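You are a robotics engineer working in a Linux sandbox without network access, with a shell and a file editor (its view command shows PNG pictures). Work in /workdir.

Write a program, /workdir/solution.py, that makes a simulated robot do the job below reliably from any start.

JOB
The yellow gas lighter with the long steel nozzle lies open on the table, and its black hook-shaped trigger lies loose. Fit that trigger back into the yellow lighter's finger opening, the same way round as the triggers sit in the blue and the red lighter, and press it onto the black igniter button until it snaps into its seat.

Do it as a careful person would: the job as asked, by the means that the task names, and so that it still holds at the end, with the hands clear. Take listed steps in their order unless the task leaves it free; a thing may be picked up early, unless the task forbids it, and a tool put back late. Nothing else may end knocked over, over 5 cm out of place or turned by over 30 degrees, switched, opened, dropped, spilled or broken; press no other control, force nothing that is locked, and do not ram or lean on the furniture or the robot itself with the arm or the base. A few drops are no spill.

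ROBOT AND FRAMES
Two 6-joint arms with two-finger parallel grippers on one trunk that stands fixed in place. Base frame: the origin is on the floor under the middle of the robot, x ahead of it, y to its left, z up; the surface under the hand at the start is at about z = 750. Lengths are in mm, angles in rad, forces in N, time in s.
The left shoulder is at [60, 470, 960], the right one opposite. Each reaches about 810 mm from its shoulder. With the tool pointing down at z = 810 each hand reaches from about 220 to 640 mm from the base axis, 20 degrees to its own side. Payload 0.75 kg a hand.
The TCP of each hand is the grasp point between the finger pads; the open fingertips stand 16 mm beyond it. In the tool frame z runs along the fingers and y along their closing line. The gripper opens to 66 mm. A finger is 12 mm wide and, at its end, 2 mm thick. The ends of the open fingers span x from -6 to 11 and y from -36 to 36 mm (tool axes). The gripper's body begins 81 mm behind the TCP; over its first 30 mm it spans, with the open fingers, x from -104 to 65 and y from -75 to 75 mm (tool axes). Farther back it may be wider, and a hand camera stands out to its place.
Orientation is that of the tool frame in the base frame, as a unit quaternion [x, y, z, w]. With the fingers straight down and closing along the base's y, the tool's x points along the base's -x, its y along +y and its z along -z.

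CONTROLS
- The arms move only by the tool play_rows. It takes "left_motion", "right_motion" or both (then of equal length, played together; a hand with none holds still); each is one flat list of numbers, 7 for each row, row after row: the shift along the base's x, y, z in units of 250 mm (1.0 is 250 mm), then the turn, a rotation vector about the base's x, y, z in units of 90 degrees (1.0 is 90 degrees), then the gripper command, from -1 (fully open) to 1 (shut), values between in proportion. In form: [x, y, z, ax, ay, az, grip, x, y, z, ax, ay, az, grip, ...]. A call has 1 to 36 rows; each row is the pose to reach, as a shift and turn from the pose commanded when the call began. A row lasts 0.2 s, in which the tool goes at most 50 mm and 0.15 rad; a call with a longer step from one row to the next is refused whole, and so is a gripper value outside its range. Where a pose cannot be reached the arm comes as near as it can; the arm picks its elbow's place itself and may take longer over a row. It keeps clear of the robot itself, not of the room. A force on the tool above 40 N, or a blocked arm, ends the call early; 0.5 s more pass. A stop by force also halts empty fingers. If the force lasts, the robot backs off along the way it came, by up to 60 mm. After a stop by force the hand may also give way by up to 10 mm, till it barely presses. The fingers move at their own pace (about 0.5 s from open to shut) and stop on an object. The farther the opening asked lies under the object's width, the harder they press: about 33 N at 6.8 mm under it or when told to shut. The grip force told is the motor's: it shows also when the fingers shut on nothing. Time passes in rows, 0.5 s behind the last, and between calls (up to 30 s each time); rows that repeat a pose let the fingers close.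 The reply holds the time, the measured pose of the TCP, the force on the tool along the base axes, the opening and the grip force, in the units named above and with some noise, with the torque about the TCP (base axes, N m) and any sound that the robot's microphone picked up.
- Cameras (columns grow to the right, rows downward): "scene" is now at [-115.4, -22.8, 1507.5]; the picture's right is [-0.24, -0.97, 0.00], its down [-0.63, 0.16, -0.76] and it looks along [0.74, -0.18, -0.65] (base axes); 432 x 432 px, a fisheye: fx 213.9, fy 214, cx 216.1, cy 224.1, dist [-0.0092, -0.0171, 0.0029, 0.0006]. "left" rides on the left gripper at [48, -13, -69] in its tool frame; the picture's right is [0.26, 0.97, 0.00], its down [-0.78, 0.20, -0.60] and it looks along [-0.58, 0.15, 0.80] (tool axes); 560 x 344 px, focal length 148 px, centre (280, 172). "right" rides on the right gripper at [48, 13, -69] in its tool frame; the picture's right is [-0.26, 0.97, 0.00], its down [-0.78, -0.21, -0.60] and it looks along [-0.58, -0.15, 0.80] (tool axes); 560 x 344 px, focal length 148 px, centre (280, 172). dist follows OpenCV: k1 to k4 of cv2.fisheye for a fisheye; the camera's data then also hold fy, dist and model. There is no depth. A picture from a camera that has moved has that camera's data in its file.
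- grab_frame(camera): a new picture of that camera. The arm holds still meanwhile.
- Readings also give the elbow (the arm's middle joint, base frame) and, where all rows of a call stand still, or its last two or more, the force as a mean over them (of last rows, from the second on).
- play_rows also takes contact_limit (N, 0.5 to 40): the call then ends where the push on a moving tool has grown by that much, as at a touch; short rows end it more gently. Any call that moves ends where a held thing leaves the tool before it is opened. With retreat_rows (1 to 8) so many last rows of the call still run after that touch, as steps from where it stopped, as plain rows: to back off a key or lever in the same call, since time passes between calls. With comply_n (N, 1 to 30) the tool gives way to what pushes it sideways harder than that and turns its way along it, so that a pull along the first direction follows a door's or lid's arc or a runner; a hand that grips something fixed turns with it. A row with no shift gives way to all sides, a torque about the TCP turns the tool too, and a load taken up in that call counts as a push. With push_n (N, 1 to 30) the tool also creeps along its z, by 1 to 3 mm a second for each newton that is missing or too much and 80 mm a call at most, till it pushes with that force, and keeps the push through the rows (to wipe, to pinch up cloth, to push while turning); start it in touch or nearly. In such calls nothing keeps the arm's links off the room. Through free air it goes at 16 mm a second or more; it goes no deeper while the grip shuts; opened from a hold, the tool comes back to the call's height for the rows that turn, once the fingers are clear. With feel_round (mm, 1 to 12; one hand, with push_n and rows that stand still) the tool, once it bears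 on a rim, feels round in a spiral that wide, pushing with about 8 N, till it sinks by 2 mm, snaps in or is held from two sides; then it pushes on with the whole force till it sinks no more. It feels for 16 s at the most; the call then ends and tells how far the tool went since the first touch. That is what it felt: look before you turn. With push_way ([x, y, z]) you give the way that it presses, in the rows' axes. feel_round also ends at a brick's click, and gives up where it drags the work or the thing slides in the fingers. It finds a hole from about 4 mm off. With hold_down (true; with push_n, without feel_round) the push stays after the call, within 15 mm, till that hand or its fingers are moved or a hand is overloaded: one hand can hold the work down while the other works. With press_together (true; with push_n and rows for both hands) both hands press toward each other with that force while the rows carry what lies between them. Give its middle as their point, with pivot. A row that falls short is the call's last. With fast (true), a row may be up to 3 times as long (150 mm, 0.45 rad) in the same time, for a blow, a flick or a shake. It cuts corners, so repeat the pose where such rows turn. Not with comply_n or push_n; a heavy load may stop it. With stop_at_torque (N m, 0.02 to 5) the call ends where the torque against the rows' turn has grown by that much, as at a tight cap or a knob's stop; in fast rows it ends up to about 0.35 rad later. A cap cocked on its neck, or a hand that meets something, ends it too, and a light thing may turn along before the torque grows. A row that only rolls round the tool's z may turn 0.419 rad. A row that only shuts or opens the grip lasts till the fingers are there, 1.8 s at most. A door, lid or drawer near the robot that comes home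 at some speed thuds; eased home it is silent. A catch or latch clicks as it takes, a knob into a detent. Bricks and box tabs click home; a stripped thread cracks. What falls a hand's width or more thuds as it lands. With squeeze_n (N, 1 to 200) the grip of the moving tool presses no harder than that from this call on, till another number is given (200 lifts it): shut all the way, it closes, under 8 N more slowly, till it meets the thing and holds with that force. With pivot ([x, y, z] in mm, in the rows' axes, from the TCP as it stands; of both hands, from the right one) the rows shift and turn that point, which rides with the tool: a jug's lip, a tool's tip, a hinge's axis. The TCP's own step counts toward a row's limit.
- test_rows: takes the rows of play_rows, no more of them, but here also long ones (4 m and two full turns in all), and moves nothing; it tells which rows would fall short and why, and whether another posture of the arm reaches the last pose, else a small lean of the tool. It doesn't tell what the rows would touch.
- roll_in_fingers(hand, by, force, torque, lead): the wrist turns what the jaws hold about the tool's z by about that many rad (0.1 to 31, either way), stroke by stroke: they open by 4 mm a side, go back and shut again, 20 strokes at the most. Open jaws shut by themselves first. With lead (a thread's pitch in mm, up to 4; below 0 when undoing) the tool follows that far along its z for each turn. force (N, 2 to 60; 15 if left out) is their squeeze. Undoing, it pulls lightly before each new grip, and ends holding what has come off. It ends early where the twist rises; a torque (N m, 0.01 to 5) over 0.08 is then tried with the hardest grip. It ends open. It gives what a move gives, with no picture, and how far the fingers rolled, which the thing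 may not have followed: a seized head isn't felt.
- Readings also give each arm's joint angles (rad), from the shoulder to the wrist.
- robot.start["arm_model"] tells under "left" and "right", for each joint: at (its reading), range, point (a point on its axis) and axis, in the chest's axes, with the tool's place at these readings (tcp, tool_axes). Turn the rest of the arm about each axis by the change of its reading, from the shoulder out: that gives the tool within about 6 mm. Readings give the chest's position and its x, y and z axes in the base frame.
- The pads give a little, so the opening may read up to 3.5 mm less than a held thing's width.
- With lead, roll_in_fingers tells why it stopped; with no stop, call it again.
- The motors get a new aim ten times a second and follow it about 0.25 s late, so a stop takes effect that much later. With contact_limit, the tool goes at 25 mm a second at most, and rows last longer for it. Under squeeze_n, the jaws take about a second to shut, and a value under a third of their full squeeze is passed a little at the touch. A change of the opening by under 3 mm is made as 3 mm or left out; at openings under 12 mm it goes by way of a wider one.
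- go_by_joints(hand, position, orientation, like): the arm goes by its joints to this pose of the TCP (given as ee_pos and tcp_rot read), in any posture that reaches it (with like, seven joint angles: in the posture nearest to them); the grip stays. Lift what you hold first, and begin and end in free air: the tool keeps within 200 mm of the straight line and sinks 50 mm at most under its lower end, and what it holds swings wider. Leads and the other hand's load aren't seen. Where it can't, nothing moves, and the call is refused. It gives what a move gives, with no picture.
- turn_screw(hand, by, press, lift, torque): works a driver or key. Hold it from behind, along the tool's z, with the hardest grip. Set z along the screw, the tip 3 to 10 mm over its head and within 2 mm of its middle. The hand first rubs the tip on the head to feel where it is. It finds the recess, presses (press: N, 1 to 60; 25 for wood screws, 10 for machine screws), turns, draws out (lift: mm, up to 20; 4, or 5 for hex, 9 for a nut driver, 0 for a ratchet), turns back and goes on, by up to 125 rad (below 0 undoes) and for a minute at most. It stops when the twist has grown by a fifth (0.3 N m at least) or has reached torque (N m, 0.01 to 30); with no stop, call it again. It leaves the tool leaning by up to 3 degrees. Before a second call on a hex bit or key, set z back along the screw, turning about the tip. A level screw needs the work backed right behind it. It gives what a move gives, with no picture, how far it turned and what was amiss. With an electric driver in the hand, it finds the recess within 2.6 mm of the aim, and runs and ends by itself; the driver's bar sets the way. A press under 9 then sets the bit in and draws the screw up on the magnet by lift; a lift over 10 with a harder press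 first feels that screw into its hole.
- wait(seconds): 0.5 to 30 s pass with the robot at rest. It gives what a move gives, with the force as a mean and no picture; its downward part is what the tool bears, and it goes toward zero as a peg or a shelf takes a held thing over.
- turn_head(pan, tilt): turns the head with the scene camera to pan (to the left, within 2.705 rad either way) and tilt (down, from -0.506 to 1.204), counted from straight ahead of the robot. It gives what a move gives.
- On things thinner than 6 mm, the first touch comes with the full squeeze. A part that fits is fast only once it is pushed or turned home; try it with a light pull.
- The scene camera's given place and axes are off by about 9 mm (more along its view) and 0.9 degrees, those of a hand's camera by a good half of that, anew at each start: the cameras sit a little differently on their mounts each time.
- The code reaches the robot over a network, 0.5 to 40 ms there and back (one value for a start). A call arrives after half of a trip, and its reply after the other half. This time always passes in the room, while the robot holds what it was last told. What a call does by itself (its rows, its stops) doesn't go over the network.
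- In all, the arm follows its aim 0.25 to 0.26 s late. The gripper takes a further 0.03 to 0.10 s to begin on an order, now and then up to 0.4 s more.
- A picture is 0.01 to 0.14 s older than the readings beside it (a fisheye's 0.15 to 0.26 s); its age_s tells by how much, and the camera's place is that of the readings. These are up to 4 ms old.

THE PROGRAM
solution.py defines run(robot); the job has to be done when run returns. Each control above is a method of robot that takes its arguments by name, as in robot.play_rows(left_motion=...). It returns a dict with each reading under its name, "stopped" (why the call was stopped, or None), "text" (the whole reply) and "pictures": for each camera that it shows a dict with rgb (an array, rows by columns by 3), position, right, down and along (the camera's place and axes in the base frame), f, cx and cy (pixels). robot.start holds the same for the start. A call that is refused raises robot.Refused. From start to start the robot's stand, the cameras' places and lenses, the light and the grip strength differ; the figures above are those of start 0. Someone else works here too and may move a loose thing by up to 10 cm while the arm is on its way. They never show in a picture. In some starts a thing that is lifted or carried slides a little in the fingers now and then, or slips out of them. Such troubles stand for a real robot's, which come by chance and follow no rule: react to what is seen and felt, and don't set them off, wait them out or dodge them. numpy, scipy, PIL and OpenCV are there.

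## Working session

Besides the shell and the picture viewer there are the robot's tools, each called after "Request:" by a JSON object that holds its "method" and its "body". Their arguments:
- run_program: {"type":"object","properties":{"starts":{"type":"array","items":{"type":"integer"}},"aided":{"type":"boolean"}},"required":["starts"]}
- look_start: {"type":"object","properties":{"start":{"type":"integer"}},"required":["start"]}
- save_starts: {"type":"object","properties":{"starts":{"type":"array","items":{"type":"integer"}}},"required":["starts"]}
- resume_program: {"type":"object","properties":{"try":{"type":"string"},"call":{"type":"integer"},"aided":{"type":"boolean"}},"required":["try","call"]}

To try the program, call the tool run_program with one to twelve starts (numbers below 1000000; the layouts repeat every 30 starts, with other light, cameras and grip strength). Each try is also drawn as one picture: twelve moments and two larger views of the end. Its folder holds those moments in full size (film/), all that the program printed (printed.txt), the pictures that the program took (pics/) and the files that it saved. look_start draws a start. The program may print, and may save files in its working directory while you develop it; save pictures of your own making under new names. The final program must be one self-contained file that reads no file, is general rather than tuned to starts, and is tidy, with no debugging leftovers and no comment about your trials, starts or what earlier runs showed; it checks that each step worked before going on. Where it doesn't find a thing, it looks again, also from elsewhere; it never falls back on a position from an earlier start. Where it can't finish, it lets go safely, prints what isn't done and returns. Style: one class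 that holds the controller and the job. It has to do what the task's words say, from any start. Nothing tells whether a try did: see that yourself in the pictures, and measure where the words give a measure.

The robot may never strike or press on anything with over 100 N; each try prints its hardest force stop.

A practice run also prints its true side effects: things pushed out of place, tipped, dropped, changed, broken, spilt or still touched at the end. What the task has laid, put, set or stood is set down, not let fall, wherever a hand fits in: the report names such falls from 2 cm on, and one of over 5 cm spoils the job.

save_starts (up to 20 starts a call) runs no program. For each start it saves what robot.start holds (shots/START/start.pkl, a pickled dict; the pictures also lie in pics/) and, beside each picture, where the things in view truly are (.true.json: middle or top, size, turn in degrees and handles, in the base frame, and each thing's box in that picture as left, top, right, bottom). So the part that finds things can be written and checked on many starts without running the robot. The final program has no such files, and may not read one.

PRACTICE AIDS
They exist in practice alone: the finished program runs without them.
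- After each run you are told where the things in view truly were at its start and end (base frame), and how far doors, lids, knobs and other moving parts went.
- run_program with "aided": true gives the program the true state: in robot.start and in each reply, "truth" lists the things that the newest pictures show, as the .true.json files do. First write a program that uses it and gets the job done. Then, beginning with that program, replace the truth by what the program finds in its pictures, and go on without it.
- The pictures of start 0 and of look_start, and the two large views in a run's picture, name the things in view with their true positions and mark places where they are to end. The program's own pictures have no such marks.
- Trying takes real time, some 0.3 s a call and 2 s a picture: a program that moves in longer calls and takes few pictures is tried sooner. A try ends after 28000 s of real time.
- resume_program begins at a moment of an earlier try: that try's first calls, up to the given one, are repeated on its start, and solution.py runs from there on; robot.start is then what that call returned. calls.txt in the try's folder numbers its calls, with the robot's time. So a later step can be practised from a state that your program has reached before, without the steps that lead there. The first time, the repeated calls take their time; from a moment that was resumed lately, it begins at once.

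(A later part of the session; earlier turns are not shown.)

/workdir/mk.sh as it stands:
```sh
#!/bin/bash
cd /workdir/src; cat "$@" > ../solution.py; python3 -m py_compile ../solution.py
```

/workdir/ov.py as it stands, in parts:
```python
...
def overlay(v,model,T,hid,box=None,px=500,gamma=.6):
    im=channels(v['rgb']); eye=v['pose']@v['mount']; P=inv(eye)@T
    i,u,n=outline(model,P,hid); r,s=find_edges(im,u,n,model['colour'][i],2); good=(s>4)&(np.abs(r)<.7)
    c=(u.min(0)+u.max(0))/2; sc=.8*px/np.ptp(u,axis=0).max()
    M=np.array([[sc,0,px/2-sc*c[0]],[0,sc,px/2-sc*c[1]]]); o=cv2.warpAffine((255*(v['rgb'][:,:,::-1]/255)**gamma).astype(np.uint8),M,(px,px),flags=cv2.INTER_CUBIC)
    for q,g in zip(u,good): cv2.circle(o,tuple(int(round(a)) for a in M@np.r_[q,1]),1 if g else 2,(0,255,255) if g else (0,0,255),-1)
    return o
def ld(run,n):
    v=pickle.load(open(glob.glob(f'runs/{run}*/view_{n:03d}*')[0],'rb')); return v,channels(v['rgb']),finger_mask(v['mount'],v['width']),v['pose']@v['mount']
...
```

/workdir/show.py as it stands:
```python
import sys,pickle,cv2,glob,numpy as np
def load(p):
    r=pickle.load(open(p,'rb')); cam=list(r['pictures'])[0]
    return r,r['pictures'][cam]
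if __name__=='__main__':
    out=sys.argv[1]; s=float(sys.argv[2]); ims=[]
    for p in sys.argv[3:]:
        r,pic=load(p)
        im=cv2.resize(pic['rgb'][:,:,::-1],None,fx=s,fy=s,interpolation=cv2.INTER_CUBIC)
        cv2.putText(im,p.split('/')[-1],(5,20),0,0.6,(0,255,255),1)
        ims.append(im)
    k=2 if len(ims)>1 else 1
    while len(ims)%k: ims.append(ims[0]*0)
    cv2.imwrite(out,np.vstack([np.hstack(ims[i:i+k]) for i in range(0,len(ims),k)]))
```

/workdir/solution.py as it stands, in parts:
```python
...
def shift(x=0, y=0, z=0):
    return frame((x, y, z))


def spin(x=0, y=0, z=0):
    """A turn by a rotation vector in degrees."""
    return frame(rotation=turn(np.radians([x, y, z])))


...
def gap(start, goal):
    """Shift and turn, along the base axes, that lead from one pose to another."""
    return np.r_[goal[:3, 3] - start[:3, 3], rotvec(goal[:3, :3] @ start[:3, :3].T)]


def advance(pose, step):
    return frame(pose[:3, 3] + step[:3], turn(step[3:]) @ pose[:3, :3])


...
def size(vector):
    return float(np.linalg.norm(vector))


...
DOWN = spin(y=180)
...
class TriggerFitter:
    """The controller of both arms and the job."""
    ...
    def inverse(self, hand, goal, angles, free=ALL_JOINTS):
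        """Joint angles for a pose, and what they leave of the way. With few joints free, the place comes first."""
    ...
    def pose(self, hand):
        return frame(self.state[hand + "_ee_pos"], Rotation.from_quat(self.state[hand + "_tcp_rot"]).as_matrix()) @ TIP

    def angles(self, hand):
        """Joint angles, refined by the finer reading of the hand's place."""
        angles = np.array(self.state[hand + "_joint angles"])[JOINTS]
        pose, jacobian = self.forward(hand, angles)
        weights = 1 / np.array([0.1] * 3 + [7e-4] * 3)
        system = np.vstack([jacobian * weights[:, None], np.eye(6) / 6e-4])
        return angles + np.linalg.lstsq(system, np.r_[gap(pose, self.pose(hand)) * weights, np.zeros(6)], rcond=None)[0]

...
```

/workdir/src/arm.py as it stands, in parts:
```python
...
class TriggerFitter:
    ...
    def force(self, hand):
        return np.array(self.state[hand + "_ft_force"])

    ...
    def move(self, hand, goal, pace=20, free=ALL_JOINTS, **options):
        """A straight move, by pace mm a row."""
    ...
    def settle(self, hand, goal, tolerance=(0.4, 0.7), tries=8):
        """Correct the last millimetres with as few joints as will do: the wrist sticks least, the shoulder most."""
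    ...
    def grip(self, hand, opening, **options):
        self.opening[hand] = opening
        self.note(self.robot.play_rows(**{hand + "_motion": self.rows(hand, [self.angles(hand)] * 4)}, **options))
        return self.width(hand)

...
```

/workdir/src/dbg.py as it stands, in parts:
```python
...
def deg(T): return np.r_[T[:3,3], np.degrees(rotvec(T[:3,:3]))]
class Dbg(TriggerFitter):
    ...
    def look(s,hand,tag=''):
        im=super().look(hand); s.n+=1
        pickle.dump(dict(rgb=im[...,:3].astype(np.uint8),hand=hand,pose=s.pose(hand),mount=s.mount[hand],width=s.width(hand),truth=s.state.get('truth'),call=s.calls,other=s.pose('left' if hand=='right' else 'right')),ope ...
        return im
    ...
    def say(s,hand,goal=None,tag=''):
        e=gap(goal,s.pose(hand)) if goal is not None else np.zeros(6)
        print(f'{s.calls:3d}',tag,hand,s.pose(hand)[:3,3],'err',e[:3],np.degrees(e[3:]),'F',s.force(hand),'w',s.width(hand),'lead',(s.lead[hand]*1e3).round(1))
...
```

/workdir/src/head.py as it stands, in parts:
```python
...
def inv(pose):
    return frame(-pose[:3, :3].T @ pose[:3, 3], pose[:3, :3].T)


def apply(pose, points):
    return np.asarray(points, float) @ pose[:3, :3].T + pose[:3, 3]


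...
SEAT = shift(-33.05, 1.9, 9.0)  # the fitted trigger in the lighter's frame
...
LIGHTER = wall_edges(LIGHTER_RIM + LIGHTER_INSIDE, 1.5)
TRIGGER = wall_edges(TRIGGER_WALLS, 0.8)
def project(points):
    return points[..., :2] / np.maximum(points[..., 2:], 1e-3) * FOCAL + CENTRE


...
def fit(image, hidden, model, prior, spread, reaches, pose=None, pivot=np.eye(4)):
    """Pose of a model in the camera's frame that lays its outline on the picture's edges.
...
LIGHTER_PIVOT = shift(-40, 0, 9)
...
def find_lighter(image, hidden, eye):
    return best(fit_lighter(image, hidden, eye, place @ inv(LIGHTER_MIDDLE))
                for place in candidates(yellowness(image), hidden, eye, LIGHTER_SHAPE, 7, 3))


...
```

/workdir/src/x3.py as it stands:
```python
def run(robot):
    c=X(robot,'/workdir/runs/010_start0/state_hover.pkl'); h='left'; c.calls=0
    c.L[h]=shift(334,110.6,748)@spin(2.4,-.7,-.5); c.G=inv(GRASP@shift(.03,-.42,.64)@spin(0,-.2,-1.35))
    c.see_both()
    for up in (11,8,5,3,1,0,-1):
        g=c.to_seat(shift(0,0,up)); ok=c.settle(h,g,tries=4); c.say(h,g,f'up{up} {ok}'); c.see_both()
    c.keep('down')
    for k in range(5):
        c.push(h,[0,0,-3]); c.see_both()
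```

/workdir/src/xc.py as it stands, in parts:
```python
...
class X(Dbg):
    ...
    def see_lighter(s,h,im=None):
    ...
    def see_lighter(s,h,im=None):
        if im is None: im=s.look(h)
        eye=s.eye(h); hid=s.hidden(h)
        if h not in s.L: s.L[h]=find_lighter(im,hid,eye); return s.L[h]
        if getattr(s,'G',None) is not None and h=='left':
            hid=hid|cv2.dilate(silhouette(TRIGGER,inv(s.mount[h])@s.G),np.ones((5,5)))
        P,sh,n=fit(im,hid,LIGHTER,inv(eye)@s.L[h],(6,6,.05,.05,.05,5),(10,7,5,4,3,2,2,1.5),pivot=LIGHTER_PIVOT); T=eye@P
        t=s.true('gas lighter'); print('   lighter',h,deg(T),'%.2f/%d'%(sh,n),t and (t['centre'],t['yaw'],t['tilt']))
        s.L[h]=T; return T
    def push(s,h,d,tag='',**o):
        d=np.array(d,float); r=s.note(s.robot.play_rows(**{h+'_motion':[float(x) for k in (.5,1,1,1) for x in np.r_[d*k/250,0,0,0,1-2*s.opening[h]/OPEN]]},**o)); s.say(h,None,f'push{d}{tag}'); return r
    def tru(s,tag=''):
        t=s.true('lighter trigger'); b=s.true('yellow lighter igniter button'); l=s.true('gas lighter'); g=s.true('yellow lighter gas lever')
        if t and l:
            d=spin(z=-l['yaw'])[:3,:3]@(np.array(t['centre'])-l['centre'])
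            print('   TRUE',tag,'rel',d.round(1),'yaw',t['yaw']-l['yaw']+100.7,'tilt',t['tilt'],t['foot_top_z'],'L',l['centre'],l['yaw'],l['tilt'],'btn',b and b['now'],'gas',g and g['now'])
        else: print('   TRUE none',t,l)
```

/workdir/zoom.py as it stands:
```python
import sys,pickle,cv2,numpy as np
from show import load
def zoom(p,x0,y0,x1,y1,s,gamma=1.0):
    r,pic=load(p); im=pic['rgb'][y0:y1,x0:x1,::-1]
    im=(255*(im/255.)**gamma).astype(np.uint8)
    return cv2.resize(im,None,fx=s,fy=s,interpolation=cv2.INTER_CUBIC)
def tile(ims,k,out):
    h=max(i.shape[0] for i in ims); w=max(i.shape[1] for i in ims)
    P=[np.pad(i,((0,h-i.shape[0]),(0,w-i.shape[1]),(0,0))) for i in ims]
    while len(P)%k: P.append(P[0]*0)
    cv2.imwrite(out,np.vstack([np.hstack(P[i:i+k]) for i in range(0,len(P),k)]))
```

Request:
{"method": "resume_program", "body": {"try": "010_start0", "call": 48, "aided": true}}

```text
start 0: the program ran to its end; ended at 68 s after 28 calls; force stops 0; side effects: none; picture: runs/017_start0/film.png
truly, at the start (base frame, mm): yellow lighter igniter button middle [277.0, 111.0, 759.0], slid to -0.0 (shut 0.0, open 4.0); lighter trigger middle [385.0, 13.0, 754.0], turned -90.0 degrees; ignition wire middle [305.0, 108.0, 761.0]; gas lighter middle [331.0, 105.0, 757.0], turned 0.0 degrees; gas hose middle [298.0, 105.0, 756.0]; yellow lighter gas lever middle [266.0, 101.0, 761.0], slid to -0.0 (shut 0.0, open 4.0); tape roll middle [572.0, 345.0, 763.0], turned -70.0 degrees; lighter cover middle [548.0, 184.0, 755.0], turned 58.0 degrees; small screwdriver middle [575.0, -7.0, 758.0], turned 51.0 degrees; tweezers middle [505.0, 476.0, 754.0], turned -8.0 degrees; lighter cover middle [525.0, -243.0, 764.0], turned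 3.0 degrees; lighter trigger middle [548.0, -239.0, 759.0], turned -90.0 degrees; gas lighter middle [581.0, -240.0, 757.0], turned 3.0 degrees; pliers middle [498.0, 562.0, 758.0], turned -22.0 degrees; tape tile middle [635.0, 425.0, 751.0], turned -82.0 degrees; lighter collar middle [640.0, -16.0, 759.0], turned -174.0 degrees
truly, at the end (base frame, mm): yellow lighter igniter button middle [280.0, 105.0, 759.0], slid to -0.0 (shut 0.0, open 4.0); ignition wire middle [308.0, 99.0, 757.0]; lighter trigger middle [303.0, 98.0, 759.0], turned -112.0 degrees; gas hose middle [300.0, 97.0, 756.0]; gas lighter middle [334.0, 95.0, 757.0], turned -3.0 degrees; yellow lighter gas lever middle [269.0, 96.0, 761.0], slid to -0.0 (shut 0.0, open 4.0); yellow lighter flame lever middle [259.0, 83.0, 759.0], turned to 0.0 degrees (shut -14.0, open 14.0); lighter cover middle [548.0, 184.0, 755.0], turned 58.0 degrees; small screwdriver middle [575.0, -7.0, 758.0], turned 51.0 degrees; lighter cover middle [525.0, -243.0, 764.0], turned 3.0 degrees; lace mat middle [600.0, 100.0, 750.0], its own corners [[476.0, 273.0, 750.0], [476.0, -73.0, 750.0], [724.0, -74.0, 750.0], [724.0, 273.0, 750.0]], 100% lying open; lighter cover middle [535.0, -317.0, 764.0], turned -4.0 degrees; gas lighter middle [581.0, -240.0, 757.0], turned 3.0 degrees; lighter trigger middle [548.0, -239.0, 759.0], turned -90.0 degrees; gas lighter middle [592.0, -320.0, 757.0], turned -4.0 degrees; lighter trigger middle [558.0, -315.0, 759.0], turned -90.0 degrees
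truly, parts that move: yellow lighter igniter button slides from 0 (shut) to 4 (open) mm: -0 at the start, -0 to -0 on the way, -0 at the end; yellow lighter gas lever slides from 0 (shut) to 4 (open) mm: -0 at the start, -0 to -0 on the way, -0 at the end; yellow lighter flame lever turns from -14 (shut) to 14 (open) degrees: 0 at the start, 0 to 0 on the way, 0 at the end
[333.84 108.99 747.95   2.43  -0.64  -3.32] 0.45/40 ([331.0, 105.0, 757.0], 0.0, 0)
   seat err [ 2.13 -0.06 13.96  2.94  2.47  2.24] 0.84/107 grasp [ 0.15 -0.59  0.53  0.63  0.19 -1.22] true (array([-31.,   1.,  15.]), -102.0, 5) btn -0.0
  8 up11 True left [315.27 100.   766.1 ] err [-0.07  0.27  0.28] [0.28 0.28 0.11] F [ 4.7 -6.  -4.3] w 1.9 lead [ 0.5 -5.2 -1.   1.2 -2.6  0.6]
   lighter left [334.33 108.91 747.98   2.44  -0.64  -3.11] 0.48/42 ([331.0, 105.0, 757.0], 0.0, 0)
   seat err [ 1.91  1.2  11.32  0.69  0.15  2.05] 0.83/108 grasp [ 0.18 -0.71  0.43  1.05  0.34 -1.04] true (array([-31.,   2.,  12.]), -102.0, 2) btn -0.0
   TRUE  rel [-31.   2.  12.] yaw -1.2999999999999972 tilt 2 [765.0, 774.0] L [331.0, 105.0, 757.0] 0.0 0 btn -0.0 gas -0.0
 12 up7 True left [315.77  99.73 761.65] err [-0.1   0.12 -0.29] [-0.22 -0.56  0.05] F [ 4.7 -7.3 -3.6] w 1.9 lead [ 0.5 -4.6 -1.7  1.9 -1.8 -3.8]
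   lighter left [334.62 109.13 748.02   2.45  -0.64  -2.93] 0.46/41 ([331.0, 105.0, 757.0], 0.0, 0)
   seat err [ 2.08  0.62  6.48 -0.47 -0.44  1.8 ] 0.77/99 grasp [ 0.14 -0.66  0.43  0.8   0.2  -1.15] true (array([-31.,   2.,   8.]), -102.0, 1) btn -0.0
   TRUE  rel [-31.   2.   8.] yaw -1.2999999999999972 tilt 1 [761.0, 769.0] L [331.0, 105.0, 757.0] 0.0 0 btn -0.0 gas -0.0
 21 up3.5 False left [316.33  99.49 758.72] err [ 0.07 -0.48  0.24] [-1.29 -0.99 -0.12] F [ 5.4 -9.4 -3.9] w 1.9 lead [ 0.6 -2.3  1.2 -3.6  5.4  6. ]
   lighter left [336.39 109.31 748.08   2.45  -0.66  -1.69] 0.55/48 ([333.0, 104.0, 757.0], 1.0, 0)
   seat err [ 0.9   0.87  3.21  0.65 -1.34  1.17] 0.69/90 grasp [ 0.27 -0.97  0.06  2.72  0.56 -0.69] true (array([-32.,   3.,   5.]), -102.0, 1) btn -0.0
   TRUE  rel [-31.9   3.6   5. ] yaw -2.299999999999997 tilt 1 [758.0, 766.0] L [333.0, 104.0, 757.0] 1.0 0 btn -0.0 gas -0.0
KEPT down after call 22
5.8
 23  left [316.47  99.39 758.61] err [0. 0. 0.] [0. 0. 0.] F [ 2.9 -4.6  0.3] w 5.8 lead [ 0.6 -2.3  1.2 -3.6  5.4  6. ]
   TRUE  rel [-32.   3.   3.] yaw -1.2999999999999972 tilt 4 [755.0, 766.0] L [333.0, 102.0, 757.0] 0.0 0 btn -0.0 gas -0.0
19.5
 25  left [316.37  99.39 758.61] err [0. 0. 0.] [0. 0. 0.] F [ 1.1 -1.   0.4] w 19.5 lead [ 0.6 -2.3  1.2 -3.6  5.4  6. ]
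   TRUE  rel [-32.2   1.8   4. ] yaw -0.29999999999999716 tilt 4 [755.0, 766.0] L [334.0, 95.0, 757.0] -4.0 0 btn -0.0 gas -0.0
   TRUE  rel [-31.1   1.4   2. ] yaw -8.299999999999997 tilt 6 [753.0, 766.0] L [334.0, 95.0, 757.0] -3.0 0 btn -0.0 gas -0.0
KEPT free after call 28
```

```bash
cd /workdir; cat > t4.py <<'E'
import pickle,numpy as np,sys
from solution import *
class R: start=pickle.load(open('shots/0/start.pkl','rb'))
c=TriggerFitter(R)
np.set_printoptions(precision=2,suppress=True,linewidth=220)
print(c.chain['right']['range'].T); print(c.chain['right']['point']); print(c.chain['right']['axis'])
def ik(h,g):
    q=c.angles(h); s=c.pose(h); st=gap(s,g)
    for k in range(1,9): q,m=c.inverse(h,advance(s,st*k/8),q)
    return q,m
for L in ((331,105),(381,105),(381,55),(381,5)):
  for xn in (60,120):
    for lean in (20,30,40,50,60):
        out=[]
        for ly in (-20,0,20):
            g=shift(L[0]+xn,L[1]-5,757)@spin(x=lean)@spin(y=ly)@DOWN
            q,m=ik('right',g); out.append('%5.1f %.2f %5.2f %5.2f'%(size(m[:3]),q[1],q[3],q[4]))
        print(L,xn,lean,' | '.join(out))
E
python3 t4.py
```

```text
[[-3.05 -1.82  0.03 -3.05 -1.83 -3.05]
 [ 3.05  1.22  3.11  3.05  2.2   3.05]]
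[[  60.01 -469.91  911.9 ]
 [  60.01 -469.91  959.9 ]
 [ 175.04 -308.83 1193.1 ]
 [ 291.17 -146.16 1199.3 ]
 [ 349.29  -64.87 1202.4 ]
 [ 348.29  -66.07 1097.6 ]]
[[ 0.    0.    1.  ]
 [-0.81  0.58  0.  ]
 [-0.81  0.58  0.  ]
 [ 0.58  0.81  0.03]
 [-0.81  0.58  0.  ]
 [-0.01 -0.01 -1.  ]]
(331, 105) 60 20   0.0 1.02 -0.24  0.72 |   0.0 1.22  0.21  1.13 | 104.3 1.22  0.47  1.59
(331, 105) 60 30   0.0 0.94 -0.17  0.42 |   0.0 1.06  0.42  0.80 | 173.9 1.22  0.60  1.56
(331, 105) 60 40   0.0 0.91  0.10  0.14 |   0.0 1.00  0.76  0.61 |  59.2 1.22  0.79  1.20
(331, 105) 60 50   0.0 0.91  2.47  0.15 |   0.0 0.99  1.25  0.54 |  17.6 1.22  1.02  1.07
(331, 105) 60 60   0.0 0.94  2.71  0.41 |   0.0 1.02  1.69  0.61 |  14.9 1.22  1.26  1.04
(331, 105) 120 20   0.0 1.19 -0.15  0.88 | 132.7 1.13  0.22  1.19 | 134.3 1.08  0.45  1.43
(331, 105) 120 30   0.0 1.07 -0.03  0.54 |  33.8 1.22  0.37  1.10 | 155.8 1.10  0.60  1.34
(331, 105) 120 40   0.0 1.01  0.30  0.28 |   0.0 1.18  0.65  0.80 | 136.0 1.22  0.74  1.34
(331, 105) 120 50   0.0 1.00  1.54  0.17 |   0.0 1.14  1.03  0.68 | 219.4 1.22  0.88  1.48
(331, 105) 120 60   0.0 1.03  2.33  0.35 |   0.0 1.15  1.43  0.68 | 176.7 1.22  1.18  1.14
(381, 105) 60 20   0.0 1.16 -0.16  0.84 |  75.9 1.22  0.21  1.41 | 138.4 1.22  0.45  1.60
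(381, 105) 60 30   0.0 1.04 -0.05  0.52 |  31.4 1.22  0.38  1.03 | 129.6 1.09  0.60  1.29
(381, 105) 60 40   0.0 0.99  0.29  0.25 |   0.0 1.14  0.67  0.76 | 157.6 1.11  0.77  1.23
(381, 105) 60 50   0.0 0.98  1.69  0.16 |   0.0 1.11  1.06  0.65 | 171.4 1.18  0.97  1.17
(381, 105) 60 60   0.0 1.01  2.40  0.36 |   0.0 1.12  1.47  0.67 | 161.9 1.22  1.19  1.12
(381, 105) 120 20 173.0 1.22 -0.09  1.21 | 160.1 1.12  0.23  1.23 | 159.1 1.22  0.43  1.62
(381, 105) 120 30  18.2 1.22  0.04  0.73 | 180.2 1.21  0.39  1.11 | 179.3 1.10  0.57  1.38
(381, 105) 120 40   0.0 1.14  0.31  0.43 | 185.8 1.22  0.50  1.31 | 170.1 1.09  0.74  1.27
(381, 105) 120 50   0.0 1.11  1.02  0.27 |  82.7 1.22  0.85  0.85 | 157.8 1.22  0.89  1.35
(381, 105) 120 60   0.0 1.13  1.89  0.33 |  67.2 1.22  1.21  0.78 | 223.0 1.12  1.13  1.19
(381, 55) 60 20   0.0 0.95 -0.17  0.63 |   0.0 1.14  0.26  1.08 |  94.6 1.22  0.47  1.64
(381, 55) 60 30   0.0 0.89  0.02  0.36 |   0.0 1.03  0.48  0.82 | 171.1 1.22  0.62  1.64
(381, 55) 60 40   0.0 0.87  0.80  0.15 |   0.0 0.99  0.82  0.68 |  64.8 1.22  0.79  1.29
(381, 55) 60 50   0.0 0.88  2.15  0.25 |   0.0 0.98  1.23  0.64 |  30.7 1.22  1.00  1.18
(381, 55) 60 60   0.0 0.92  2.46  0.48 |   0.0 1.02  1.59  0.71 |  31.0 1.22  1.21  1.16
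(381, 55) 120 20   0.0 1.12 -0.08  0.79 |  56.2 1.22  0.24  1.41 | 118.3 1.08  0.44  1.44
(381, 55) 120 30   0.0 1.03  0.12  0.51 |  50.7 1.22  0.42  1.13 | 148.4 1.10  0.59  1.40
(381, 55) 120 40   0.0 0.99  0.60  0.30 |   0.0 1.19  0.69  0.88 | 139.8 1.22  0.74  1.42
(381, 55) 120 50   0.0 0.99  1.54  0.28 |   0.0 1.15  1.02  0.78 | 223.8 1.22  0.91  1.47
(381, 55) 120 60   0.0 1.02  2.10  0.44 |   0.0 1.17  1.35  0.79 | 205.3 1.19  1.14  1.26
(381, 5) 60 20   0.0 0.82 -0.16  0.48 |   0.0 0.95  0.31  0.91 |  76.4 1.22  0.49  1.53
(381, 5) 60 30   0.0 0.78  0.18  0.24 |   0.0 0.90  0.58  0.73 |   0.0 1.19  0.64  1.31
(381, 5) 60 40   0.0 0.78  1.55  0.16 |   0.0 0.88  0.94  0.65 |   0.0 1.13  0.84  1.19
(381, 5) 60 50   0.0 0.80  2.28  0.35 |   0.0 0.89  1.34  0.67 |   0.0 1.12  1.04  1.15
(381, 5) 60 60   0.0 0.85  2.45  0.59 |   0.0 0.94  1.64  0.78 |   0.0 1.15  1.24  1.17
(381, 5) 120 20   0.0 0.95 -0.06  0.61 |   0.0 1.19  0.28  1.16 | 107.5 1.09  0.46  1.47
(381, 5) 120 30   0.0 0.90  0.25  0.38 |   0.0 1.08  0.51  0.93 |  79.5 1.22  0.61  1.61
(381, 5) 120 40   0.0 0.88  1.00  0.26 |   0.0 1.03  0.80  0.80 | 189.5 1.22  0.77  1.70
(381, 5) 120 50   0.0 0.90  1.82  0.35 |   0.0 1.04  1.13  0.77 |  38.0 1.22  0.94  1.37
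(381, 5) 120 60   0.0 0.94  2.16  0.54 |   0.0 1.07  1.43  0.83 |  98.2 1.22  1.13  1.31
```

```bash
cd /workdir; cat > src/x5.py <<'E'
def run(robot):
    c=X(robot); h='right'
    c.move('left',shift(300,300,950)@DOWN)
    P=lambda z: shift(330,-130,z)@spin(x=45)@DOWN
    c.opening[h]=0
    c.move(h,P(900)); c.move(h,P(790)); c.move(h,P(775),4); c.say(h)
    for k in range(12):
        c.push(h,[0,0,-3])
        if c.force(h)[2]>9: break
    for w in (6,12,18,24,30,36,42):
        print(w,c.grip(h,w),c.state[h+'_grip_force']); c.say(h)
    for k in range(6):
        c.push(h,[0,0,-3])
E
./mk.sh head.py arm.py dbg.py xc.py x5.py
```

```text
(no output)
```

Request:
{"method": "run_program", "body": {"starts": [0], "aided": true}}

```text
start 0: the program ran to its end; ended at 37 s after 25 calls; force stops 1, the hardest at 40 N; side effects: none; picture: runs/018_start0/film.png
truly, at the start (base frame, mm): yellow lighter igniter button middle [277.0, 111.0, 759.0], slid to -0.0 (shut 0.0, open 4.0); lighter trigger middle [385.0, 13.0, 754.0], turned -90.0 degrees; ignition wire middle [305.0, 108.0, 761.0]; gas lighter middle [331.0, 105.0, 757.0], turned 0.0 degrees; gas hose middle [298.0, 105.0, 756.0]; yellow lighter gas lever middle [266.0, 101.0, 761.0], slid to -0.0 (shut 0.0, open 4.0); tape roll middle [572.0, 345.0, 763.0], turned -70.0 degrees; lighter cover middle [548.0, 184.0, 755.0], turned 58.0 degrees; small screwdriver middle [575.0, -7.0, 758.0], turned 51.0 degrees; tweezers middle [505.0, 476.0, 754.0], turned -8.0 degrees; lighter cover middle [525.0, -243.0, 764.0], turned 3.0 degrees; lighter trigger middle [548.0, -239.0, 759.0], turned -90.0 degrees; gas lighter middle [581.0, -240.0, 757.0], turned 3.0 degrees; pliers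 middle [498.0, 562.0, 758.0], turned -22.0 degrees; tape tile middle [635.0, 425.0, 751.0], turned -82.0 degrees; lighter collar middle [640.0, -16.0, 759.0], turned -174.0 degrees
truly, at the end (base frame, mm): lighter trigger middle [385.0, 13.0, 754.0], turned -90.0 degrees; lighter cover middle [525.0, -243.0, 764.0], turned 3.0 degrees; yellow lighter flame lever middle [257.0, 88.0, 759.0], turned to 0.0 degrees (shut -14.0, open 14.0); gas lighter middle [331.0, 105.0, 757.0], turned 0.0 degrees; gas hose middle [298.0, 105.0, 756.0]; gas lighter middle [581.0, -240.0, 757.0], turned 3.0 degrees; ignition wire middle [305.0, 108.0, 761.0]; yellow lighter gas lever middle [266.0, 101.0, 761.0], slid to -0.0 (shut 0.0, open 4.0); small screwdriver middle [575.0, -7.0, 758.0], turned 51.0 degrees; lighter cover middle [535.0, -317.0, 764.0], turned -4.0 degrees; lighter collar middle [597.0, -246.0, 759.0], turned 5.0 degrees; lighter collar middle [640.0, -16.0, 759.0], turned -174.0 degrees; tweezers middle [505.0, 476.0, 754.0], turned -8.0 degrees; tape roll middle [572.0, 345.0, 763.0], turned -70.0 degrees; lighter cover middle [548.0, 184.0, 755.0], turned 58.0 degrees; lace mat middle [600.0, 100.0, 750.0], its own corners [[476.0, 273.0, 750.0], [476.0, -73.0, 750.0], [724.0, -74.0, 750.0], [724.0, 273.0, 750.0]], 100% lying open
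truly, parts that move: yellow lighter igniter button slides from 0 (shut) to 4 (open) mm: -0 at the start, -0 to -0 on the way, -0 at the end; yellow lighter gas lever slides from 0 (shut) to 4 (open) mm: -0 at the start, -0 to -0 on the way, -0 at the end; yellow lighter flame lever turns from -14 (shut) to 14 (open) degrees: 0 at the start, 0 to 0 on the way, 0 at the end
 0.] [0. 0. 0.] F [-8.5 -5.1  7.9] w 0.0 lead [ 3.  19.  -4.   0.4 -0.5 -0.6]
 12 push[ 0.  0. -3.] right [ 329.06 -131.77  752.63] err [0. 0. 0.] [0. 0. 0.] F [-9.  -9.7 13.3] w 0.0 lead [ 3.  19.  -4.   0.4 -0.5 -0.6]
6 6.1 0.1
 13  right [ 330.07 -129.74  755.96] err [0. 0. 0.] [0. 0. 0.] F [-0.9  0.1  2.4] w 6.1 lead [ 3.  19.  -4.   0.4 -0.5 -0.6]
12 10.9 0.1
 14  right [ 329.88 -128.8   757.  ] err [0. 0. 0.] [0. 0. 0.] F [-2.   0.4  2. ] w 10.9 lead [ 3.  19.  -4.   0.4 -0.5 -0.6]
18 17.0 0.0
 15  right [ 329.89 -126.95  759.25] err [0. 0. 0.] [0. 0. 0.] F [-2.4  1.7  7.3] w 17.0 lead [ 3.  19.  -4.   0.4 -0.5 -0.6]
24 23.4 0.1
 16  right [ 329.76 -125.02  761.6 ] err [0. 0. 0.] [0. 0. 0.] F [-2.   0.9  2.9] w 23.4 lead [ 3.  19.  -4.   0.4 -0.5 -0.6]
30 29.4 0.1
 17  right [ 329.57 -122.84  763.88] err [0. 0. 0.] [0. 0. 0.] F [-0.6  0.8  3.8] w 29.4 lead [ 3.  19.  -4.   0.4 -0.5 -0.6]
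36 35.8 0.1
 18  right [ 329.67 -120.84  766.18] err [0. 0. 0.] [0. 0. 0.] F [-1.9  1.2  0.7] w 35.8 lead [ 3.  19.  -4.   0.4 -0.5 -0.6]
42 40.6 0.0
 19  right [ 329.49 -119.39  768.24] err [0. 0. 0.] [0. 0. 0.] F [-0.6 -0.2  3.4] w 40.6 lead [ 3.  19.  -4.   0.4 -0.5 -0.6]
 20 push[ 0.  0. -3.] right [ 329.88 -119.63  767.7 ] err [0. 0. 0.] [0. 0. 0.] F [-14.3  -7.9  32.9] w 39.4 lead [ 3.  19.  -4.   0.4 -0.5 -0.6]
   call 21 TEXT ["right joints allow a turn about the tool's z of: [4.014, -2.094]", 'stops so far: 1, the hardest at 40 N', 'stopped in row 3 (right hand): the force on the tool passed its limit at 40 N (the readings are from after the stop); the commanded pose is now the measured one'] stopped in row 3 (right hand): the force on the tool passed its limit at 40 N (the readings are from after the stop); the commanded pose is now the measured one
 21 push[ 0.  0. -3.] right [ 329.76 -119.06  768.48] err [0. 0. 0.] [0. 0. 0.] F [-0.4 -1.4  4.1] w 41.0 lead [ 3.  19.  -4.   0.4 -0.5 -0.6]
 22 push[ 0.  0. -3.] right [ 330.09 -118.73  768.81] err [0. 0. 0.] [0. 0. 0.] F [-4.4 -4.6  9.5] w 41.3 lead [ 3.  19.  -4.   0.4 -0.5 -0.6]
 23 push[ 0.  0. -3.] right [ 330.42 -118.83  768.69] err [0. 0. 0.] [0. 0. 0.] F [-6.5 -6.2 13.4] w 41.3 lead [ 3.  19.  -4.   0.4 -0.5 -0.6]
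 24 push[ 0.  0. -3.] right [ 330.84 -118.68  768.65] err [0. 0. 0.] [0. 0. 0.] F [ -8.3 -10.2  18.4] w 41.0 lead [ 3.  19.  -4.   0.4 -0.5 -0.6]
 25 push[ 0.  0. -3.] right [ 331.15 -118.62  768.31] err [0. 0. 0.] [0. 0. 0.] F [-11.9 -16.1  24.8] w 40.6 lead [ 3.  19.  -4.   0.4 -0.5 -0.6]
```

```bash
cd /workdir; cat > t5.py <<'E'
from ov import *
ims=[]
for run,n in (('014',17),('014',18),('015',20),('015',23),('015',31),('017',19)):
    v,im,hid,eye=ld(run,n)
    L=find_lighter(im,hid,eye) if (run,n) not in (('015',23),('015',31),('017',19)) else None
    if L is None:
        g={23:shift(336.2,104.4,749),31:shift(334.2,103.4,749),19:shift(336,101,749)@spin(z=-4)}.get(n,shift(335,104,749))@spin(2.4,-.7,0)
        P,sh,cn=fit(im,hid,LIGHTER,inv(eye)@g,(6,6,2,1,1,5),(10,7,5,4,3,2,2,1.5),pivot=LIGHTER_PIVOT); L=eye@P
    P,sh,cn=fit(im,hid,TRIGGER,inv(eye)@L@SEAT@shift(2,-1.3,0)@spin(z=-7),(2,2,2,6,6,4),(5,4,3,2,2,1.5,1.5)); T=eye@P
    print(run,n,deg(L),deg(inv(L@SEAT)@T),round(sh,2),cn)
    ims.append(overlay(v,TRIGGER,T,hid,px=520))
tile(ims,3,'v/a.png')
E
rm -f v/a.png; python3 t5.py
```

```text
014 17 [335.08 104.16 750.7    0.41   1.26  -0.33] [ 1.58 -0.17 -2.82 -2.46  4.19 -6.71] 0.82 143
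014 18 [334.11 104.47 750.11  -0.08   1.58  -0.25] [ 2.25 -0.45 -4.01 -0.77  0.83 -6.46] 0.86 152
015 20 [334.75 104.74 751.04   0.5    0.68  -0.26] [ 0.88 -2.38 -1.99 -4.49 -0.77 -5.28] 0.61 109
015 23 [335.72 104.1  750.09  -0.49   1.24  -0.35] [ 1.08 -2.06 -1.17 -2.23  0.06 -4.52] 0.97 35
015 31 [333.85 102.9  750.07  -1.69   1.27  -1.68] [ 0.   -2.52 -0.09 -0.64  0.48 -5.15] 1.0 22
017 19 [337.28  99.42 749.62   1.99   0.97  -4.46] [ 0.78  1.36 -1.04  1.57  0.19  0.28] 0.89 130
```

View /workdir/v/a.png

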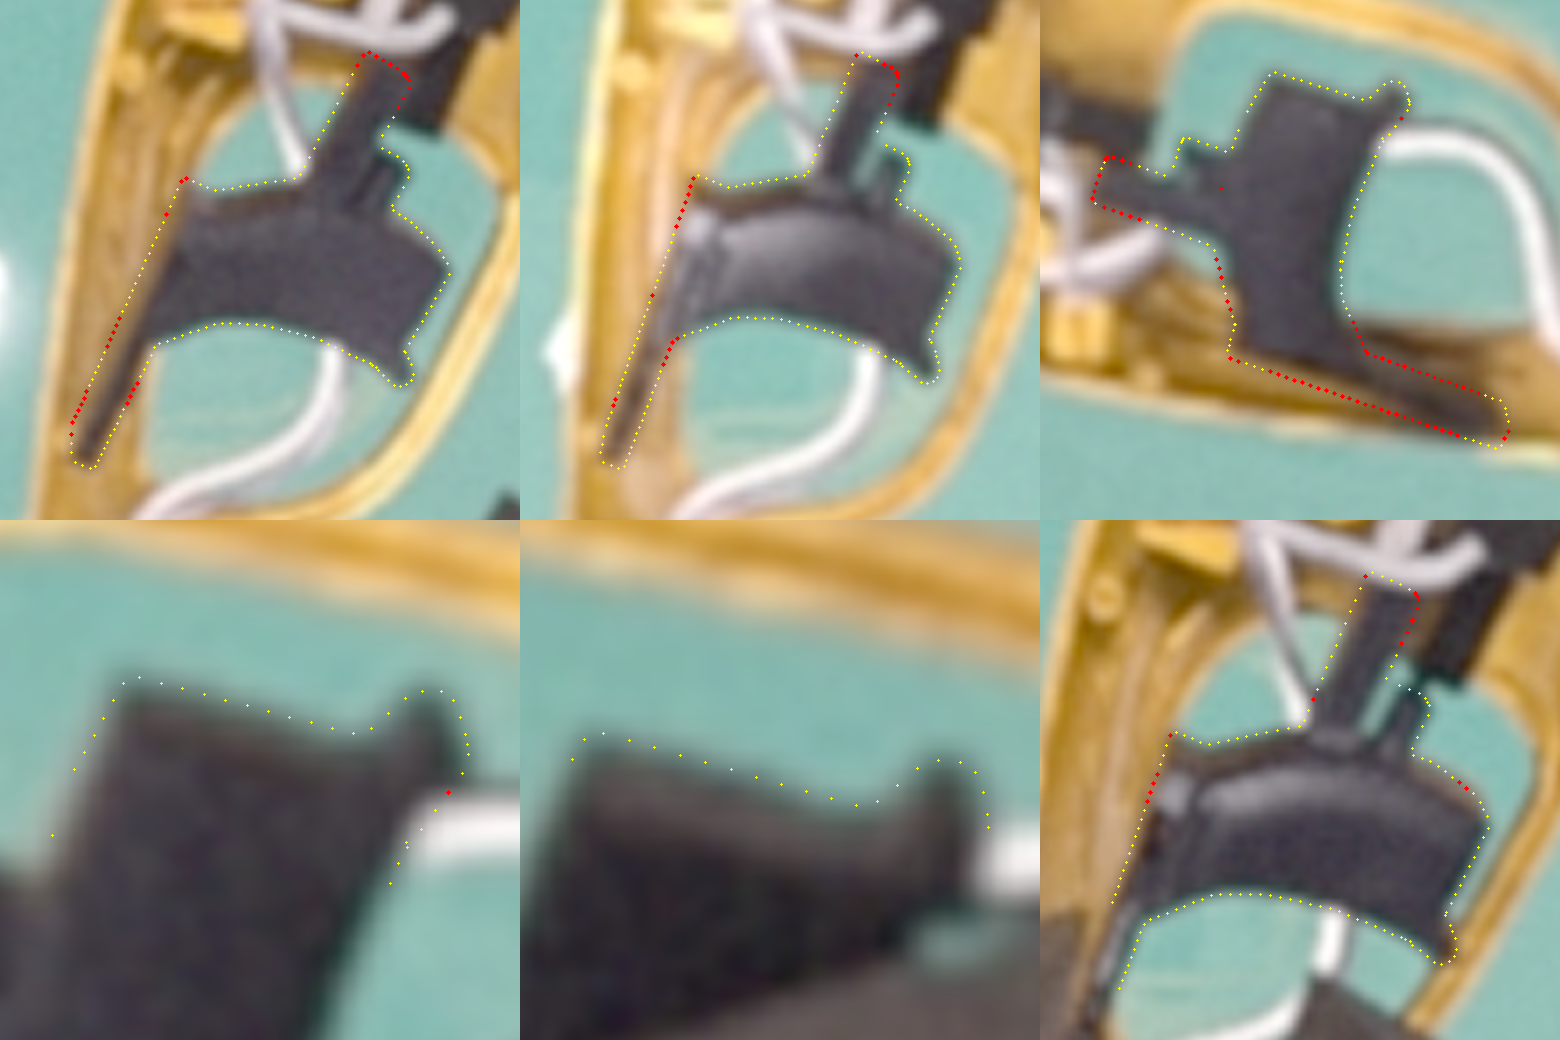

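```bash
cd /workdir; ls runs/007_start0 runs/008_start0 | head -60; ls runs/007_start0/pics | wc -l; ls v; cat zoom.py | head -40
```

```text
runs/007_start0:
calls.txt
film
film.png
pics
printed.txt
solution.py
view_001_right.pkl
view_002_right.pkl
view_003_left.pkl
view_004_left.pkl
view_005_left.pkl

runs/008_start0:
calls.txt
film
film.png
pics
printed.txt
solution.py
state_held.pkl
state_hover.pkl
view_001_left.pkl
view_002_left.pkl
view_003_left.pkl
view_004_left.pkl
view_005_left.pkl
view_006_left.pkl
view_007_left.pkl
view_008_left.pkl
view_009_left.pkl
view_010_left.pkl
view_011_right.pkl
view_012_right.pkl
view_013_right.pkl
view_014_right.pkl
view_015_right.pkl
view_016_left.pkl
16
a.png
b.png
c.png
med9.png
p.png
z1.png
import sys,pickle,cv2,numpy as np
from show import load
def zoom(p,x0,y0,x1,y1,s,gamma=1.0):
    r,pic=load(p); im=pic['rgb'][y0:y1,x0:x1,::-1]
    im=(255*(im/255.)**gamma).astype(np.uint8)
    return cv2.resize(im,None,fx=s,fy=s,interpolation=cv2.INTER_CUBIC)
def tile(ims,k,out):
    h=max(i.shape[0] for i in ims); w=max(i.shape[1] for i in ims)
    P=[np.pad(i,((0,h-i.shape[0]),(0,w-i.shape[1]),(0,0))) for i in ims]
    while len(P)%k: P.append(P[0]*0)
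    cv2.imwrite(out,np.vstack([np.hstack(P[i:i+k]) for i in range(0,len(P),k)]))
```

```bash
cd /workdir; rm -f v/a.png; cat > t6.py <<'E'
from ov import *
out=[]
def rect(run,n,g,z):
    v,im,hid,eye=ld(run,n)
    P,sh,cn=fit(im,hid,LIGHTER,inv(eye)@g,(6,6,3,2,2,5),(10,7,5,4,3,2,2,1.5),pivot=LIGHTER_PIVOT)
    s=14; x,y=np.meshgrid(np.arange(-105,8,1/s),np.arange(24,-24,-1/s))
    p=project(apply(P,np.dstack([x,y,np.full_like(x,z)]))).astype(np.float32)
    o=cv2.remap(v['rgb'][:,:,::-1].copy(),p[...,0],p[...,1],cv2.INTER_CUBIC); o=(255*(o/255)**.75).astype(np.uint8)
    for X in range(-100,8,10): cv2.putText(o,str(X),(int((X+105)*s)-10,12),0,.45,(0,0,255)); cv2.line(o,(int((X+105)*s),14),(int((X+105)*s),24),(0,0,255))
    for Y in range(-20,24,10): cv2.putText(o,str(Y),(0,int((24-Y)*s)+4),0,.45,(0,0,255))
    print(inv(P)[:3,3],sh,cn); return o
tile([rect('015',25,shift(336.2,104.4,749)@spin(2.4,-.7,0),10),rect('014',18,shift(334.1,104.4,750),10)],1,'v/a.png')
E
python3 t6.py
```

```text
[-40.56  39.32  88.81] 0.8648648648648649 128
[-74.06 -13.32 116.32] 0.9275862068965517 269
```

View /workdir/v/a.png

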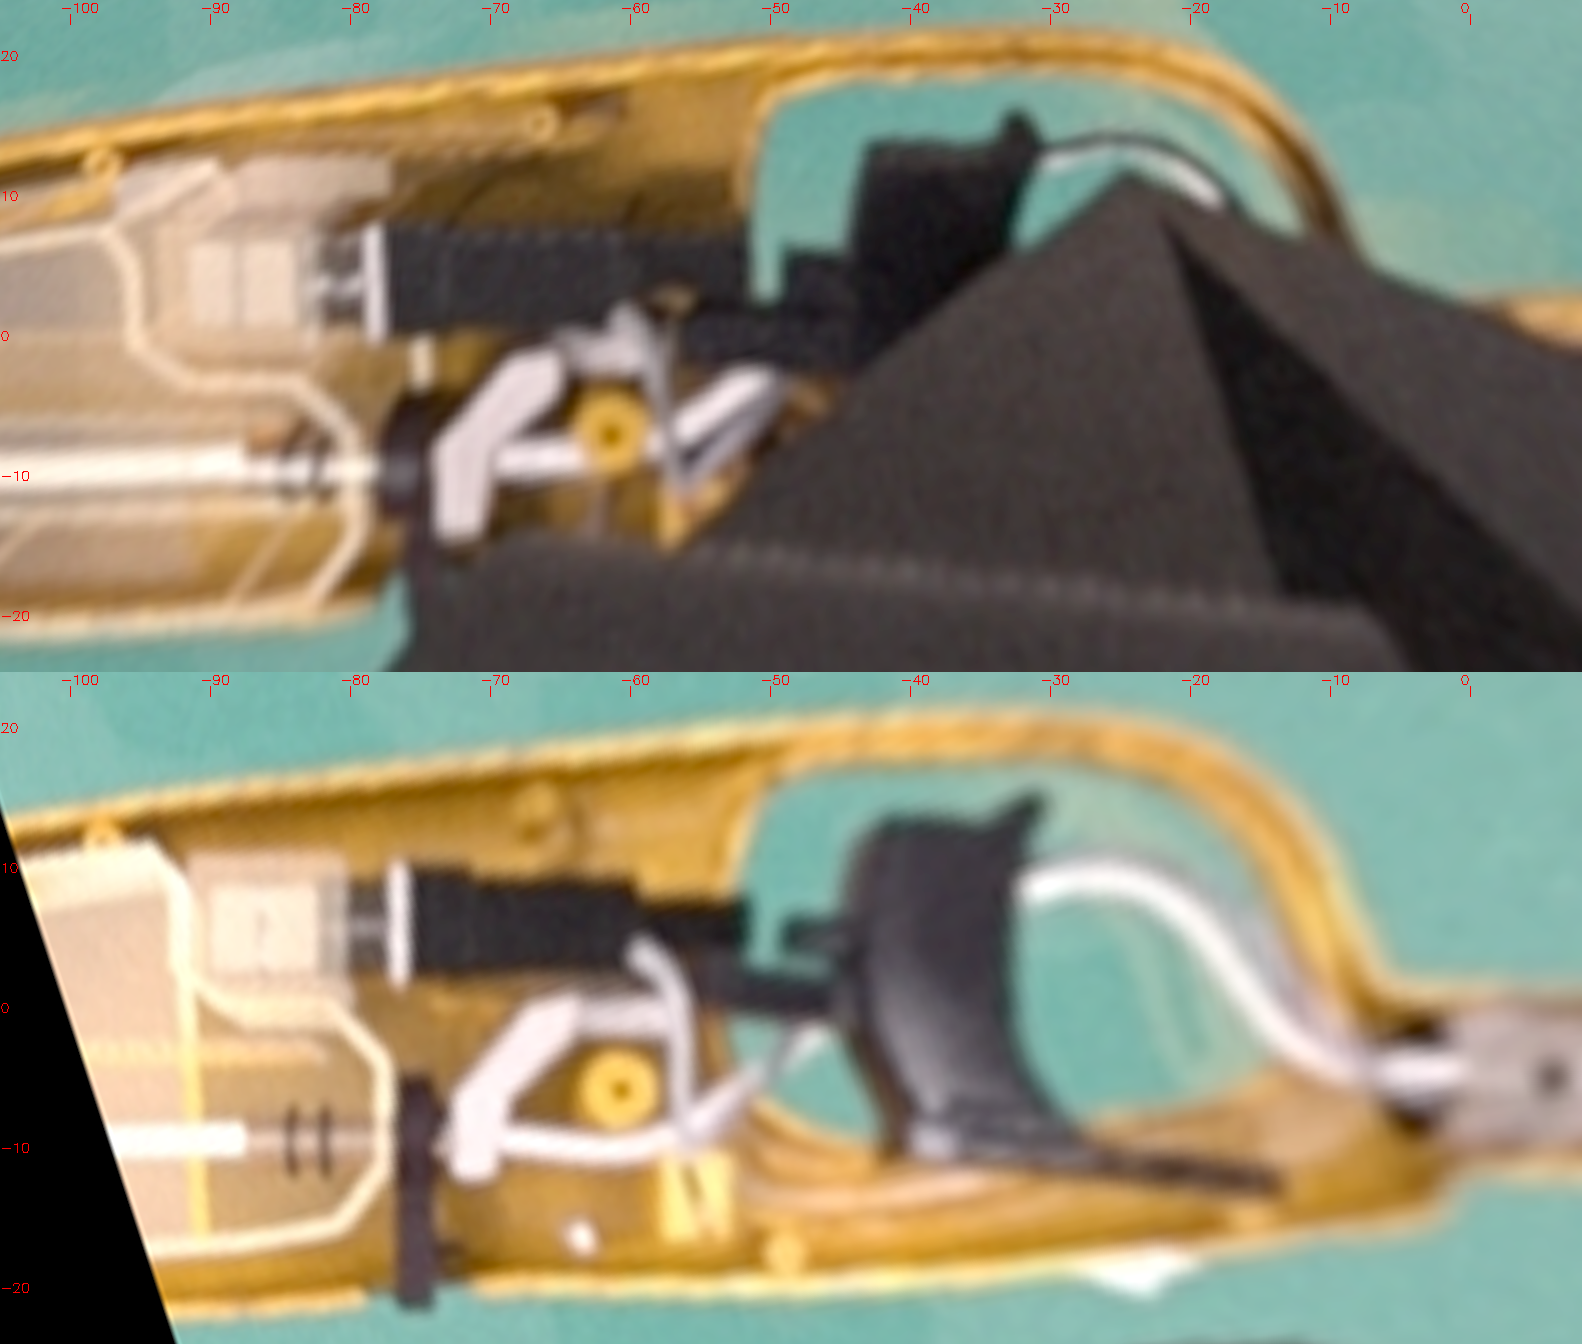

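```bash
cd /workdir; cat > src/x4.py <<'E'
def run(robot):
    c=X(robot,'/workdir/runs/015_start0/state_over.pkl'); h='left'; c.calls=0
    for y in (6,7.5,9):
        P=shift(-24,y,0)@spin(z=-90)@DOWN
        for up in (15,6):
            g=c.L[h]@shift(z=up)@P; ok=c.settle(h,g,(.5,1),tries=8); c.see_lighter(h); print(y,up,ok,deg(inv(c.L[h])@c.pose(h)@inv(DOWN))); c.tru()
        for w in (8,13,20):
            print(w,c.grip(h,w)); c.see_lighter(h); print(deg(inv(c.L[h])@c.pose(h)@inv(DOWN))[:3]); c.tru()
        c.grip(h,0); c.look(h); c.tru('closed')
E
sed -i "s/t=s.true('gas lighter'); print('   lighter',h,deg(T),'%.2f/t=s.true('gas lighter'); s.verbose and print('   lighter',h,deg(T),'%.2f/" src/xc.py; sed -i "s/c.calls=0/c.calls=0; c.verbose=False/" src/x4.py
./mk.sh head.py arm.py dbg.py xc.py x4.py
```

```text
(no output)
```

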